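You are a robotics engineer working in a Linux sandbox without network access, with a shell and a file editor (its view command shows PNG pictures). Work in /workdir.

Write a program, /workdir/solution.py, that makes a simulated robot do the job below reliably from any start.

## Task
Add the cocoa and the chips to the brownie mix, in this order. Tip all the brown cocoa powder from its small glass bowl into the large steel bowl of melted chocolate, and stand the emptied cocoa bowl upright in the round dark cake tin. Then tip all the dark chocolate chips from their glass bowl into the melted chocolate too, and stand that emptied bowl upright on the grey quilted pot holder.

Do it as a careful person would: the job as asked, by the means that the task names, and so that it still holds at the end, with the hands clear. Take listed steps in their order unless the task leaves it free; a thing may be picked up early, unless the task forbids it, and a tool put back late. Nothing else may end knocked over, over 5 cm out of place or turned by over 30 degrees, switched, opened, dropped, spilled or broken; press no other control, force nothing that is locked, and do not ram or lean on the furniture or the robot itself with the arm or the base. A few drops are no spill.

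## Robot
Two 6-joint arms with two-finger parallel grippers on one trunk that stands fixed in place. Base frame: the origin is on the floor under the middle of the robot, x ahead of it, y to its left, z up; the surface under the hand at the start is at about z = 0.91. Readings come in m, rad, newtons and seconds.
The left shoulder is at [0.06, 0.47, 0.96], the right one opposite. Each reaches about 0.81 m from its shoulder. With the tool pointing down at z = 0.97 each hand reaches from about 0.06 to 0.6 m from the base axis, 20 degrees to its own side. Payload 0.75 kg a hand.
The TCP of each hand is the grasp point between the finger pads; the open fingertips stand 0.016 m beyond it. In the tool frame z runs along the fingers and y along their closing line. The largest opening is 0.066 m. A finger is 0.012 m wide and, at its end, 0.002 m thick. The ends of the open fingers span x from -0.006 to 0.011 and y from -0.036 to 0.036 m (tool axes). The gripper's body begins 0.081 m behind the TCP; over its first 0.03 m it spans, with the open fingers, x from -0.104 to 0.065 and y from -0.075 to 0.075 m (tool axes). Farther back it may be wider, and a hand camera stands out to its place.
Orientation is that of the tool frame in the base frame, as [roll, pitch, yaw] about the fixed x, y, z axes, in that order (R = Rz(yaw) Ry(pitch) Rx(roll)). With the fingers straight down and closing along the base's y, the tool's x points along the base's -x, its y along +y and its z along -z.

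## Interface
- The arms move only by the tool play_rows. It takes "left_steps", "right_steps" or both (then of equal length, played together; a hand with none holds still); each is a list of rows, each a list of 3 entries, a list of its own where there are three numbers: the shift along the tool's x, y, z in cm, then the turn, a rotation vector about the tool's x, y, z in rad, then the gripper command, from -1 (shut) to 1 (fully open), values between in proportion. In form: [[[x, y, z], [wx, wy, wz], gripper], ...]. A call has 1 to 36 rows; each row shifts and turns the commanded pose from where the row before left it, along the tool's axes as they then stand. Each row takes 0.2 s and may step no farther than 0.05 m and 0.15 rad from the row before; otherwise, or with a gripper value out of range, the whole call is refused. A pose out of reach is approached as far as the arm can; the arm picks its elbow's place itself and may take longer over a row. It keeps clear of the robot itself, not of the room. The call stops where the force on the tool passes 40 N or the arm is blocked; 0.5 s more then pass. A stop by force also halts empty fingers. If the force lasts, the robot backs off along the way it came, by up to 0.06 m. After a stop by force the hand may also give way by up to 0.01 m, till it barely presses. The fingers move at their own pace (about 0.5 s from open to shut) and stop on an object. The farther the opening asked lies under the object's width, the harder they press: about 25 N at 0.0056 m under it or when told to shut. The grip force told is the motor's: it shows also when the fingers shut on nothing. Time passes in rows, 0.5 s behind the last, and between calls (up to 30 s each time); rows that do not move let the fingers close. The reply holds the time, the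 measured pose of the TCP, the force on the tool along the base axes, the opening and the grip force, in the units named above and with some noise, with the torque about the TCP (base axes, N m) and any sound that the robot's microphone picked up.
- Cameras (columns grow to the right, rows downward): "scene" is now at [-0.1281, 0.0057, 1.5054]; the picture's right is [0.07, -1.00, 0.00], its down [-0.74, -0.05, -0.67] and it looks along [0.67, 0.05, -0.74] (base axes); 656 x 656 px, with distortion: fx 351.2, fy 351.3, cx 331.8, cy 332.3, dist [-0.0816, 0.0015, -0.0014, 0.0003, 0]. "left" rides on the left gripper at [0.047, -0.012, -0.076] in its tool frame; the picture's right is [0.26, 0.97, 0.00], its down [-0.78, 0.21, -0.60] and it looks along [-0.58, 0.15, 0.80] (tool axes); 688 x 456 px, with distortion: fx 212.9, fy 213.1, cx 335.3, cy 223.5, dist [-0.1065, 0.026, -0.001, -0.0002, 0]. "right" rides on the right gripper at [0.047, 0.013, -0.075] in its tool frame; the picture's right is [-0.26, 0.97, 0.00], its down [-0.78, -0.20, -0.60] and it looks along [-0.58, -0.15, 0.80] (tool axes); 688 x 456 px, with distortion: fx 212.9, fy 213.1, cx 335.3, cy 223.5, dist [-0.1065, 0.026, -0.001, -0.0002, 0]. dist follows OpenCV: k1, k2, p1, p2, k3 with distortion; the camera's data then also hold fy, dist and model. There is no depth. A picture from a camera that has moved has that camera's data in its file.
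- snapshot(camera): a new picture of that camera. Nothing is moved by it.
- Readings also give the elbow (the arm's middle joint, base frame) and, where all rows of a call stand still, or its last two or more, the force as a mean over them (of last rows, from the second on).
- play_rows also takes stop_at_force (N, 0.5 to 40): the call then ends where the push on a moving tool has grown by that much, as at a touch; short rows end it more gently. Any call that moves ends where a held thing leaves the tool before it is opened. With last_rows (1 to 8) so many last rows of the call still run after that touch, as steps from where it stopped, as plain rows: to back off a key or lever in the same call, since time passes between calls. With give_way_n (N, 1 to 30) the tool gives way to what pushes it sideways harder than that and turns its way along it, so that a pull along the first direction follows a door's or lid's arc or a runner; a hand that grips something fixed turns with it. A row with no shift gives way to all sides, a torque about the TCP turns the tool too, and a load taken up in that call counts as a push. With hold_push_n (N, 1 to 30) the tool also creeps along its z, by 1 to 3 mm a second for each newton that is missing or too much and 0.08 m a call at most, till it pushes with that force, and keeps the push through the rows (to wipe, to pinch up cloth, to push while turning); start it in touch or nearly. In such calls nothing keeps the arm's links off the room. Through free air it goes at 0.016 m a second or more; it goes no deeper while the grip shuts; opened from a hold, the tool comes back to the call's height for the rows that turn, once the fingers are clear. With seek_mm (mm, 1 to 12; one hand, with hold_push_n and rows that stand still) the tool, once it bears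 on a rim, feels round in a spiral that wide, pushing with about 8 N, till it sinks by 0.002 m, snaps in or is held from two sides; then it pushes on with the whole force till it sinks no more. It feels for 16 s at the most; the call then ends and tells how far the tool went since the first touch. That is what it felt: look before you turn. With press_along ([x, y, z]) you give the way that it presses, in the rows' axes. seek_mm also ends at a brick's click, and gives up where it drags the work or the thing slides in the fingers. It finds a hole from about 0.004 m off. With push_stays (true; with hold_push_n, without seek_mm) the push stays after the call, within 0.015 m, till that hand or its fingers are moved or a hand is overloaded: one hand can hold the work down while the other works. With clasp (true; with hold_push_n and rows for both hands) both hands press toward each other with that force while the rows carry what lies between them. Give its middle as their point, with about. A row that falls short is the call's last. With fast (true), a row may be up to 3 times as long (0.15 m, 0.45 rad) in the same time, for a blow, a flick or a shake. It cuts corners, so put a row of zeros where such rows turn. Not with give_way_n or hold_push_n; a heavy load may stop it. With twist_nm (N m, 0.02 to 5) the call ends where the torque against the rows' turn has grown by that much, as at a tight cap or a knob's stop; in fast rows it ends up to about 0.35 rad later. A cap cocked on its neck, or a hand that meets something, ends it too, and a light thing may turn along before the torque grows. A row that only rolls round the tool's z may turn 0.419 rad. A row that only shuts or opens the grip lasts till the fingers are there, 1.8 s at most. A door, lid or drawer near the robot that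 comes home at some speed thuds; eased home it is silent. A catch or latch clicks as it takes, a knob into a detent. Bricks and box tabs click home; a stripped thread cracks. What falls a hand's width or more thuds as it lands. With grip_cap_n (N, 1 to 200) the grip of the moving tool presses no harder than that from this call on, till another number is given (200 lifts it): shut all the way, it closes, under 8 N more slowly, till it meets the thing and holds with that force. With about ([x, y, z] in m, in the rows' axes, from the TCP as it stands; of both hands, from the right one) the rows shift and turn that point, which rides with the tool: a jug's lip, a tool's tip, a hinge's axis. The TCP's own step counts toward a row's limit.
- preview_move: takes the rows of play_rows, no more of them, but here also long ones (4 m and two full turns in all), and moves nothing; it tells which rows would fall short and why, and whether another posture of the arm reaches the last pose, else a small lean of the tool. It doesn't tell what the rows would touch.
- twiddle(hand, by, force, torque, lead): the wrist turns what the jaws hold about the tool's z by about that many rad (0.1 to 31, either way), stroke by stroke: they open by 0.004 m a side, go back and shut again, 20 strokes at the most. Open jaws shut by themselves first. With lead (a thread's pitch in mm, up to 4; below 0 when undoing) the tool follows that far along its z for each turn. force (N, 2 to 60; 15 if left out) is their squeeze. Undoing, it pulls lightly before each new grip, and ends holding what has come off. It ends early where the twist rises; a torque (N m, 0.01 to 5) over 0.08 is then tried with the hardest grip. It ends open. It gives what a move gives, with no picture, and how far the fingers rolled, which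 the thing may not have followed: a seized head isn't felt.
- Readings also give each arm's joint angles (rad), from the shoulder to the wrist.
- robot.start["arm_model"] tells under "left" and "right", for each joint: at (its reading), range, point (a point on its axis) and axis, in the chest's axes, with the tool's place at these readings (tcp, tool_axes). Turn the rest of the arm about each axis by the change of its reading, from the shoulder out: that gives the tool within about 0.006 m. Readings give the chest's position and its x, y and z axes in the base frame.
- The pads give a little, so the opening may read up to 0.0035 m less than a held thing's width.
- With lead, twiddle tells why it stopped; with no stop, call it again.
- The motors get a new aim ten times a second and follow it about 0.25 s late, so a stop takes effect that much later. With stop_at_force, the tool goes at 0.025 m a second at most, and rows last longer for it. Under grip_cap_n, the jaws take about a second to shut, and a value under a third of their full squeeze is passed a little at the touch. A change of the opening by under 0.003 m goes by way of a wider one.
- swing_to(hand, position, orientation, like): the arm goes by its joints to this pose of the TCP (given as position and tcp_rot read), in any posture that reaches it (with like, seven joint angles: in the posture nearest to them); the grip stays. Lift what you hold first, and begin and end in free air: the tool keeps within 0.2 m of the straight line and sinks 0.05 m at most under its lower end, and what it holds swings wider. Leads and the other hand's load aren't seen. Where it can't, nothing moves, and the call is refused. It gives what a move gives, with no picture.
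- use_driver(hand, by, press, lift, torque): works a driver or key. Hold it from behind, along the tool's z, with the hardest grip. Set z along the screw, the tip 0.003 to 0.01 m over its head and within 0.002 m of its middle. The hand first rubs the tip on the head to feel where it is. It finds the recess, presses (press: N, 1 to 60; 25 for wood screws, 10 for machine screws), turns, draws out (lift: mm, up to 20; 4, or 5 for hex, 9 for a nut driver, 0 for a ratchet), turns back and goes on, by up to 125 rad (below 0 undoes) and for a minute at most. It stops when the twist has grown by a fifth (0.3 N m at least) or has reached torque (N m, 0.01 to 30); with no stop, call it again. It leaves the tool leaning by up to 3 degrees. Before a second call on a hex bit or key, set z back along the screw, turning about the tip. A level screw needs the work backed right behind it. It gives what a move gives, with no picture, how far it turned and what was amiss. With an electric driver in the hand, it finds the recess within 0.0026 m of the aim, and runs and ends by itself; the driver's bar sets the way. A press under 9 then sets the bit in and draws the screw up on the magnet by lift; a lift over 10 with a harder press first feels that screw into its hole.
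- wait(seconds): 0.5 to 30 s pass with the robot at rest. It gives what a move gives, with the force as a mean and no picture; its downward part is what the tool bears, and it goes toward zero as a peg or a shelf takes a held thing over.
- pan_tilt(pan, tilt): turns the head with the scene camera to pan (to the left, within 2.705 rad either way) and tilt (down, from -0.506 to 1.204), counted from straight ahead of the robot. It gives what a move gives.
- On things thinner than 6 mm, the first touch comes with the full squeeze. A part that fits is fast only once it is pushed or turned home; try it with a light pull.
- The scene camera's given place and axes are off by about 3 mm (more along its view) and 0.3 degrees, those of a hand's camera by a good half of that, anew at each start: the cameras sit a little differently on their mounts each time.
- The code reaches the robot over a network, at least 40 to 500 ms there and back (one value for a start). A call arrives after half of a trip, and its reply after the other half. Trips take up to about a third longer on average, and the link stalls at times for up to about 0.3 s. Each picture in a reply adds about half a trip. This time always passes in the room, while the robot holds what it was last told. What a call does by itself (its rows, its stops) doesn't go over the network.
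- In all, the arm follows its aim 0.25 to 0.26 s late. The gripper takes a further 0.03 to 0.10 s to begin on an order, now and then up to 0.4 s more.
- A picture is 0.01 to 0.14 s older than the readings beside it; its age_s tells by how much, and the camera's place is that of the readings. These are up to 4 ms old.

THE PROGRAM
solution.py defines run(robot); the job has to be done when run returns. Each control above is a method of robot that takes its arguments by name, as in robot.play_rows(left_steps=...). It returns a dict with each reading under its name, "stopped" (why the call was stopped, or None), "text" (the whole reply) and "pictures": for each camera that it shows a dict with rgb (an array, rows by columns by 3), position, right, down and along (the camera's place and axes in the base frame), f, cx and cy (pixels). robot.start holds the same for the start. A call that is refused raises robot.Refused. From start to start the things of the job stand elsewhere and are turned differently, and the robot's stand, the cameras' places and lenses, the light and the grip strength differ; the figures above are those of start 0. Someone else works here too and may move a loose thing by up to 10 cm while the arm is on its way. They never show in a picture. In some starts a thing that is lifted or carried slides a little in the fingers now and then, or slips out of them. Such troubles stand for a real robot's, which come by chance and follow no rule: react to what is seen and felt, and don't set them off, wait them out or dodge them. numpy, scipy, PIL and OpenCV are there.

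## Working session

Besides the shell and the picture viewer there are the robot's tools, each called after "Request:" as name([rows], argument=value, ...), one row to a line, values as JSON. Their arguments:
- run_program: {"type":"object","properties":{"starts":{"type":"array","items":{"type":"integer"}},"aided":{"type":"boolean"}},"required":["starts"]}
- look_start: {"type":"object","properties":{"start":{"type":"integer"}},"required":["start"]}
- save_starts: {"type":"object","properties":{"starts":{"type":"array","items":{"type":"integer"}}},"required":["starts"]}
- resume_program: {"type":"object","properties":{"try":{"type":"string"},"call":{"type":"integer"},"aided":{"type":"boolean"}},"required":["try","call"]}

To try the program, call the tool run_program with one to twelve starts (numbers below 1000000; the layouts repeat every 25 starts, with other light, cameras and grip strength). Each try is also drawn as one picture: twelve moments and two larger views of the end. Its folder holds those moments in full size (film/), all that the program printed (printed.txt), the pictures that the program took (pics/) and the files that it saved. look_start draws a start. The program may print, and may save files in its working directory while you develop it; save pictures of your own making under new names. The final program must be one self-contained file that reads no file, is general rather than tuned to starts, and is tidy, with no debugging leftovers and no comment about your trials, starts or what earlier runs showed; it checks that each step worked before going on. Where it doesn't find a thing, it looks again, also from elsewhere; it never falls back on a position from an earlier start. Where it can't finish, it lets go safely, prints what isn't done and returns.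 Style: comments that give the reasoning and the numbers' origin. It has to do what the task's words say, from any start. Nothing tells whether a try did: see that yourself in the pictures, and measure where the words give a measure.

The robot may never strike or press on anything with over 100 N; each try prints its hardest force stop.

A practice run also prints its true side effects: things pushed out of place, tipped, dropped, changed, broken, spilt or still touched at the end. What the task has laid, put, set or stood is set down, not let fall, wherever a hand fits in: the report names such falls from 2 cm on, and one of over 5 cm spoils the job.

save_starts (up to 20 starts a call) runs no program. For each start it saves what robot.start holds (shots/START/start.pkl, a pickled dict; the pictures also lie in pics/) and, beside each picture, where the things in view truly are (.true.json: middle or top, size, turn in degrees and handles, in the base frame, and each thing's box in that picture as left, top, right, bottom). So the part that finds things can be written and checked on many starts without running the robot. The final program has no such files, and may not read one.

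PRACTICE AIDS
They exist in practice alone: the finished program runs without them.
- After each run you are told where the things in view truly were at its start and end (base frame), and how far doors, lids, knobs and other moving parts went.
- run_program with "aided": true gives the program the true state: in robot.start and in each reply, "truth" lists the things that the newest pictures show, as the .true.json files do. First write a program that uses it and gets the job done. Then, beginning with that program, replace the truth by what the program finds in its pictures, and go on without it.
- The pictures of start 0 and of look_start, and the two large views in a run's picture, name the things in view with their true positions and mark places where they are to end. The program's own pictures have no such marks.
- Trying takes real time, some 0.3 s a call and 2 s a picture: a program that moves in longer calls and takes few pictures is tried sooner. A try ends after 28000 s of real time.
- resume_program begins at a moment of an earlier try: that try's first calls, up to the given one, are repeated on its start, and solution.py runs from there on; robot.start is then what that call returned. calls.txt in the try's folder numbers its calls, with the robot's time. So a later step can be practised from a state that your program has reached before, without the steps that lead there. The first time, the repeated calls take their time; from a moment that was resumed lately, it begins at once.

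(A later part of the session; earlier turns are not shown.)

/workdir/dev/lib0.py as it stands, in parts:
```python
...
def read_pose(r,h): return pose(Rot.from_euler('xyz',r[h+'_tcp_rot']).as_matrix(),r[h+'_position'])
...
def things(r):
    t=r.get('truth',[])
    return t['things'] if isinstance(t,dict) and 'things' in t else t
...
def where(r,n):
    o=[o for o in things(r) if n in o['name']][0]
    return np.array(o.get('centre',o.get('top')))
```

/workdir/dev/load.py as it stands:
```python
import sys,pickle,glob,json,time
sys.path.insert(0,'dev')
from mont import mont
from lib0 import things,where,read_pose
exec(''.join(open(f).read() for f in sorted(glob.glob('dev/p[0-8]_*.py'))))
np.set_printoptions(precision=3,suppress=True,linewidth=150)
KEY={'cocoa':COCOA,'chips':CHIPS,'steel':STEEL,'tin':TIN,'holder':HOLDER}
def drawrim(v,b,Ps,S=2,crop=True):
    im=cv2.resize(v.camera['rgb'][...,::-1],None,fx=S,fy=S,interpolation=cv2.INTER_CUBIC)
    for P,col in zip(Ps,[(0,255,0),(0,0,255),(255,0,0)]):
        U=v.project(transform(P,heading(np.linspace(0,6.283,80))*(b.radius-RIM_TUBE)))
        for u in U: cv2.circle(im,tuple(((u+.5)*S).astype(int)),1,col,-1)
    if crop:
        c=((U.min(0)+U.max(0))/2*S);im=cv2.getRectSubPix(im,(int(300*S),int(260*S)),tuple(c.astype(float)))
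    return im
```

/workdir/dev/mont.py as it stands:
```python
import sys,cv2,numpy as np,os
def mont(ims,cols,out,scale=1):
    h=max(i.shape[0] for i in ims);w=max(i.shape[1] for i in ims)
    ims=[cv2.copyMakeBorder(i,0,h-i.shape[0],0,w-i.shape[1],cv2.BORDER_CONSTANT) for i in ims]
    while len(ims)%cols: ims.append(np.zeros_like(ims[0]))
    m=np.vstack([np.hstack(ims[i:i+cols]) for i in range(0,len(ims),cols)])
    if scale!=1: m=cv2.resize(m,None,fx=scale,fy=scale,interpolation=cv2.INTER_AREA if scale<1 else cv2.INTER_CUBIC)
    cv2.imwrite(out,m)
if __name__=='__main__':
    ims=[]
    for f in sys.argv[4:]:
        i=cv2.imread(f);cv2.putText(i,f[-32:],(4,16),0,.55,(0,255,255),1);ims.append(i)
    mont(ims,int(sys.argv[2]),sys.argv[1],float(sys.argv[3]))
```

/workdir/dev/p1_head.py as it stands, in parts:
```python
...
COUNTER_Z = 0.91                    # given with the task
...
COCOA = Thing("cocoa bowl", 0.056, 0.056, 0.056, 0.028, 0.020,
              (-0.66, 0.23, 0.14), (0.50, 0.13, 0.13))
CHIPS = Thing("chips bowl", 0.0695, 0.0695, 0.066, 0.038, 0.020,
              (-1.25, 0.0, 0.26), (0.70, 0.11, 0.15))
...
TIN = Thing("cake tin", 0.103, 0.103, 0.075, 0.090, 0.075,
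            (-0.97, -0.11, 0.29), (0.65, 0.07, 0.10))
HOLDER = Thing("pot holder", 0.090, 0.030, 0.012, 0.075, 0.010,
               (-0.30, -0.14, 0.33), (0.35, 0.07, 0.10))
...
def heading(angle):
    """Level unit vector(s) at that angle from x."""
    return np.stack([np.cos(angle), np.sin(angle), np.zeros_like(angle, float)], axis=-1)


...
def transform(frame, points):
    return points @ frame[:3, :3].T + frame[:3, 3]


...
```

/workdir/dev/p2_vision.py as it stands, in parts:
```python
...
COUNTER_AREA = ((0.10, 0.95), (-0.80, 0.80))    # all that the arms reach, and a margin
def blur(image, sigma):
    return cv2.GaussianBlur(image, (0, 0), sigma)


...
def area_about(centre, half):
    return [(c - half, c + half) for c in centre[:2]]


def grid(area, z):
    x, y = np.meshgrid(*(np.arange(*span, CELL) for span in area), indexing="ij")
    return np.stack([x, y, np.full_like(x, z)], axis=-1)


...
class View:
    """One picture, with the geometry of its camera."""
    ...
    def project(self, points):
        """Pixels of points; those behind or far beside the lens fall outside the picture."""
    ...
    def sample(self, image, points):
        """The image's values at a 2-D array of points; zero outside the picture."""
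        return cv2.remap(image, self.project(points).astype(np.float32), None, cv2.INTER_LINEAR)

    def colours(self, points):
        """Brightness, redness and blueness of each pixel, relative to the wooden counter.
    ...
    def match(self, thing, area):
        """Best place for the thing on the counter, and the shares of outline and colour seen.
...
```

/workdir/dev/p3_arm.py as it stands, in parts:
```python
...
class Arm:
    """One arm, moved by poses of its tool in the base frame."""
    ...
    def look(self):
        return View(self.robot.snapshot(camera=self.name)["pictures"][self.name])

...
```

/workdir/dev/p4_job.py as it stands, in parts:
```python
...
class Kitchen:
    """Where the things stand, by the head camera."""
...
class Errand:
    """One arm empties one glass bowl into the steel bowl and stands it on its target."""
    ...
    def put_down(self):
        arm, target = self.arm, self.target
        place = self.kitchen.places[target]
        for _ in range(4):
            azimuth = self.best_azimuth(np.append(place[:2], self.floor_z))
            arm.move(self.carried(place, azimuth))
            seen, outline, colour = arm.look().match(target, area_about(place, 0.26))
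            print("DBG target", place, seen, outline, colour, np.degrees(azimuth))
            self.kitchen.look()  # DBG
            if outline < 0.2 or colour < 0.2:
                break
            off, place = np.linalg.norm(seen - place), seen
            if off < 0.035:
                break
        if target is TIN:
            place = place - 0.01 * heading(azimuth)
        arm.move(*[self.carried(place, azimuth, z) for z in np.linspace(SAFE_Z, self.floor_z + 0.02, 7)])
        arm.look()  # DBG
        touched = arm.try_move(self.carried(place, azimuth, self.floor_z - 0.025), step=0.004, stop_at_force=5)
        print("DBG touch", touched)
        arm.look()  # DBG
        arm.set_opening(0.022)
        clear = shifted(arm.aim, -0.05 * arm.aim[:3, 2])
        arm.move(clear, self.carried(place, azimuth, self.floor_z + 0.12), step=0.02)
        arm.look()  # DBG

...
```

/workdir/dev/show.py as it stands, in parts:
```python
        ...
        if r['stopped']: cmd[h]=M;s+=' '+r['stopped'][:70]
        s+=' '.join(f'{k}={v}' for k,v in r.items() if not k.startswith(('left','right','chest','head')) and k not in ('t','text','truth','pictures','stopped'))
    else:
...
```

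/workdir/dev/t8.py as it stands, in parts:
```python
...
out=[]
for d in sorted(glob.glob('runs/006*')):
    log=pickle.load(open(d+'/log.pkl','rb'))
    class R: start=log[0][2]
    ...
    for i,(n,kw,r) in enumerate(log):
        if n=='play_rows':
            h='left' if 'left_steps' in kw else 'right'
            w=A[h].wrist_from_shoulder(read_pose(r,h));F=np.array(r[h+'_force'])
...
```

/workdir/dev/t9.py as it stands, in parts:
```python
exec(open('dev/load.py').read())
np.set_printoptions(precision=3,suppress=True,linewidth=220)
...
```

```bash
cd /workdir; cat > dev/t10.py <<'E'
exec(open('dev/load.py').read())
from dataclasses import replace
for d in sorted(glob.glob('runs/006*')):
    log=pickle.load(open(d+'/log.pkl','rb'))
    if d.endswith('1'):
        for o in things(log[0][2]): print(o['name'],o.get('centre',o.get('top')),o.get('size'))
    for i,(n,kw,r) in enumerate(log):
        if n=='play_rows' and 'stop_at_force' in kw:
            h='left' if 'left_steps' in kw else 'right'
            b,t,f,bn=(COCOA,TIN,.004,'cocoa') if h=='right' else (CHIPS,HOLDER,.011,'chips')
            E=replace(b,height=b.height+f,tolerance=(9,9,9))
            true=where(log[i+6][2],bn)
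            for j in (4,6):
                rr=log[i+j][2];v=View(list(rr['pictures'].values())[0])
                p,o,c=v.match(E,area_about(true,.25));p2,o2,c2=v.match(t,area_about(true,.26))
                print(d[-1],h,j,'bowl',((p-true)[:2]*1e3).round(),'%.2f'%o,'target',((p2-p)[:2]*1e3).round(),'%.2f %.2f'%(o2,c2))
            v=View(log[0][2]['pictures']['scene']);p,o,c=v.match(E,area_about(true,.14));print('    absent: %.2f'%o,((p-true)[:2]*1e3).round())
            v=View(log[i+6][2]['pictures']['scene']);p,o,c=v.match(E,COUNTER_AREA);print('    whole: %.2f'%o,((p-true)[:2]*1e3).round())
E
python dev/t10.py;  P=runs/006_start1/pics; python dev/mont.py view/a.png 2 1.3 $P/079_scene.png $(ls runs/006_start2/pics/*scene.png | tail -1)
```

```text
small glass bowl of cocoa [0.404, -0.306, 0.938] [0.112, 0.112, 0.056]
large steel mixing bowl [0.54, 0.0, 0.963] [0.301, 0.301, 0.106]
cake tin [0.63, -0.26, 0.914] [0.146, 0.146]
glass bowl of chocolate chips [0.416, 0.304, 0.943] [0.139, 0.139, 0.066]
pot holder [0.63, 0.27, 0.916] [0.182, 0.201, 0.012]
cake tin [0.63, -0.26, 0.947] [0.21, 0.207, 0.075]
1 right 4 bowl [ 2. -4.] 0.50 target [-18.  -2.] 0.44 0.45
1 right 6 bowl [2. 2.] 0.44 target [-12.   2.] 0.71 0.43
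    absent: 0.27 [ 38. -60.]
    whole: 0.54 [-261.  547.]
1 left 4 bowl [4. 2.] 0.76 target [ -8. -20.] 0.55 0.95
1 left 6 bowl [0. 0.] 0.53 target [  2. -16.] 0.63 0.98
    absent: 0.28 [-64. -22.]
    whole: 0.53 [7. 5.]
2 right 4 bowl [0. 6.] 0.62 target [-6. -4.] 0.59 0.20
2 right 6 bowl [-8.  0.] 0.56 target [-4. -2.] 0.76 0.62
    absent: 0.31 [-50.   0.]
    whole: 0.58 [-253.  505.]
2 left 4 bowl [4. 2.] 0.74 target [-10.  -4.] 0.61 0.98
2 left 6 bowl [-10.  -6.] 0.59 target [-6.  0.] 0.72 0.96
    absent: 0.28 [-54. -10.]
    whole: 0.59 [-11.  -6.]
6 right 4 bowl [4. 2.] 0.65 target [-16.   2.] 0.58 0.66
6 right 6 bowl [-2.  0.] 0.45 target [-16.   4.] 0.69 0.55
    absent: 0.29 [-52.   4.]
    whole: 0.62 [-250.  524.]
6 left 4 bowl [-4.  0.] 0.70 target [ 0. -4.] 0.65 0.99
6 left 6 bowl [ 0. -2.] 0.58 target [10. -6.] 0.65 0.98
    absent: 0.30 [-44. -56.]
    whole: 0.58 [ 1. -2.]
7 left 4 bowl [ 0. -4.] 0.58 target [ 0. -2.] 0.52 0.92
7 left 6 bowl [-2.  0.] 0.47 target [ 6. -6.] 0.63 0.98
    absent: 0.30 [-60. -14.]
    whole: 0.47 [-3.  0.]
```

View /workdir/view/a.png

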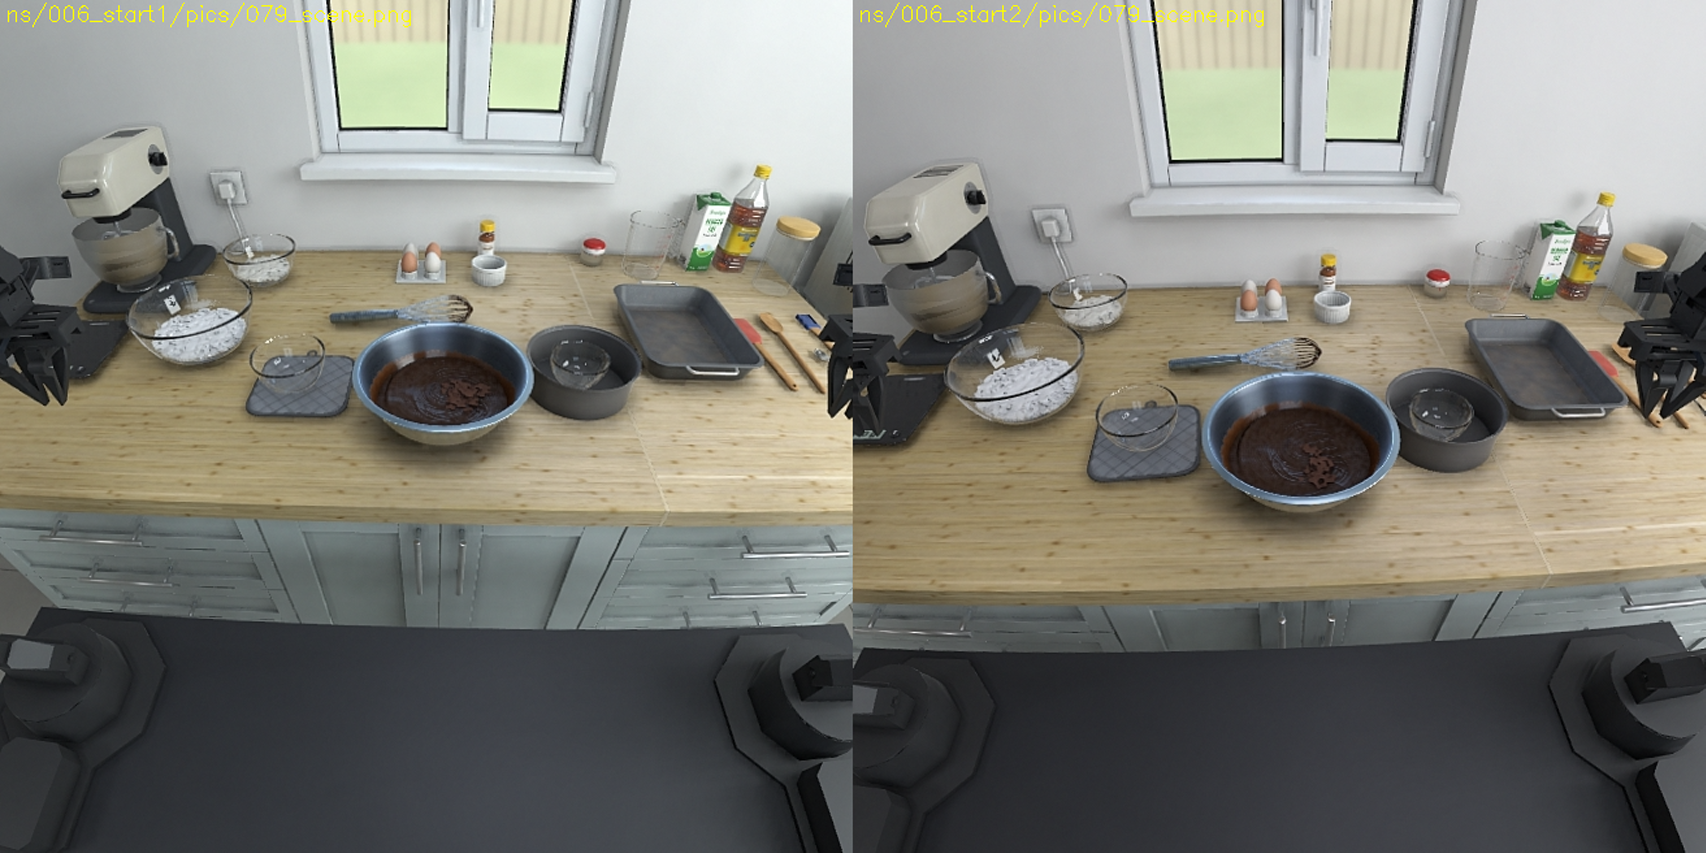

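```bash
cd /workdir; cat > dev/t11.py <<'E'
exec(open('dev/load.py').read())
ims=[]
for d in sorted(glob.glob('runs/006*')):
    log=pickle.load(open(d+'/log.pkl','rb'))
    class R: start=log[0][2]
    k=Kitchen(R)
    for i,(n,kw,r) in enumerate(log):
        if n=='play_rows':
            h='left' if 'left_steps' in kw else 'right';last=r
        elif n=='snapshot' and kw['camera']!='scene' and last[h+'_width']<.006:
            b=COCOA if h=='right' else CHIPS
            e=Errand(k,Arm(R,h),b,TIN,0);B=read_pose(last,h)@np.linalg.inv(e.pinch)
            if B[2,2]<.9: continue
            v=View(r['pictures'][h]);col=v.colours(grid(area_about(B[:3,3],.26),COUNTER_Z))
            g=grid(area_about((0,0),.022),-b.height+.009);m=np.hypot(g[...,0],g[...,1])<.022
            c=v.sample(blur(col,1.5),transform(B,g))[m]
            sh=(np.abs(c-b.colour)<b.tolerance).all(1).mean()
            s=''
            if h=='right':
                t=where(log[0][2],'cake tin');g2=grid(area_about(t,.06),.985);c2=v.sample(blur(col,2),g2).reshape(-1,3);s=str(np.percentile(c2,[10,50,90],axis=0).T.round(2).tolist())
            print(d[-1],i,h,'%.2f'%sh,s)
            im=v.camera['rgb'][...,::-1].copy()
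            for u in v.project(transform(B,heading(np.linspace(0,6.28,40))*.022+(-b.height+.009)*Z)): cv2.circle(im,tuple(u.astype(int)),1,(0,255,0),-1)
            im=im[40:300,120:380] if h=='right' else im[40:300,330:590]
            im=im.copy();cv2.putText(im,f'{d[-1]} {i} {sh:.2f}',(4,16),0,.55,(0,255,255),1);ims.append(im)
mont(ims,7,'view/a.png')
E
python dev/t11.py | grep right
```

```text
1 9 right 0.84 [[-1.26, -0.81, -0.61], [-0.11, -0.09, -0.08], [0.16, 0.18, 0.2]]
1 21 right 0.00 [[-1.25, -0.82, -0.61], [-0.11, -0.1, -0.09], [0.17, 0.19, 0.2]]
1 23 right 0.00 [[-1.31, -0.98, -0.65], [-0.1, -0.09, -0.06], [0.14, 0.2, 0.21]]
1 26 right 0.00 [[-1.66, -1.16, -0.75], [-0.1, -0.09, -0.08], [0.16, 0.18, 0.2]]
1 28 right 0.00 [[-1.71, -1.17, -0.74], [-0.11, -0.09, -0.08], [0.16, 0.18, 0.2]]
2 9 right 0.93 [[-0.99, 0.0, 0.0], [-0.1, 0.0, 0.0], [0.0, 0.0, 0.21]]
2 21 right 0.00 [[-1.01, 0.0, 0.0], [-0.09, 0.0, 0.0], [0.0, 0.0, 0.21]]
2 23 right 0.00 [[-1.31, -0.99, -0.7], [-0.09, -0.08, -0.05], [0.12, 0.18, 0.2]]
2 26 right 0.00 [[-1.49, -1.04, -0.62], [-0.1, -0.09, -0.07], [0.15, 0.18, 0.2]]
2 28 right 0.00 [[-1.0, -0.51, -0.07], [-0.05, -0.04, -0.03], [0.06, 0.08, 0.09]]
6 9 right 0.87 [[-1.44, -1.0, -0.72], [-0.11, -0.1, -0.08], [0.16, 0.2, 0.22]]
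6 21 right 0.00 [[-1.44, -1.0, -0.71], [-0.11, -0.1, -0.08], [0.17, 0.21, 0.22]]
6 23 right 0.00 [[-1.29, -0.97, -0.71], [-0.11, -0.1, -0.06], [0.13, 0.2, 0.21]]
6 26 right 0.00 [[-1.54, -1.14, -0.74], [-0.12, -0.1, -0.09], [0.17, 0.2, 0.21]]
6 28 right 0.00 [[-1.61, -1.16, -0.8], [-0.13, -0.11, -0.1], [0.18, 0.19, 0.2]]
7 9 right 0.83 [[-1.22, -0.85, -0.56], [-0.1, -0.1, -0.07], [0.13, 0.18, 0.21]]
```

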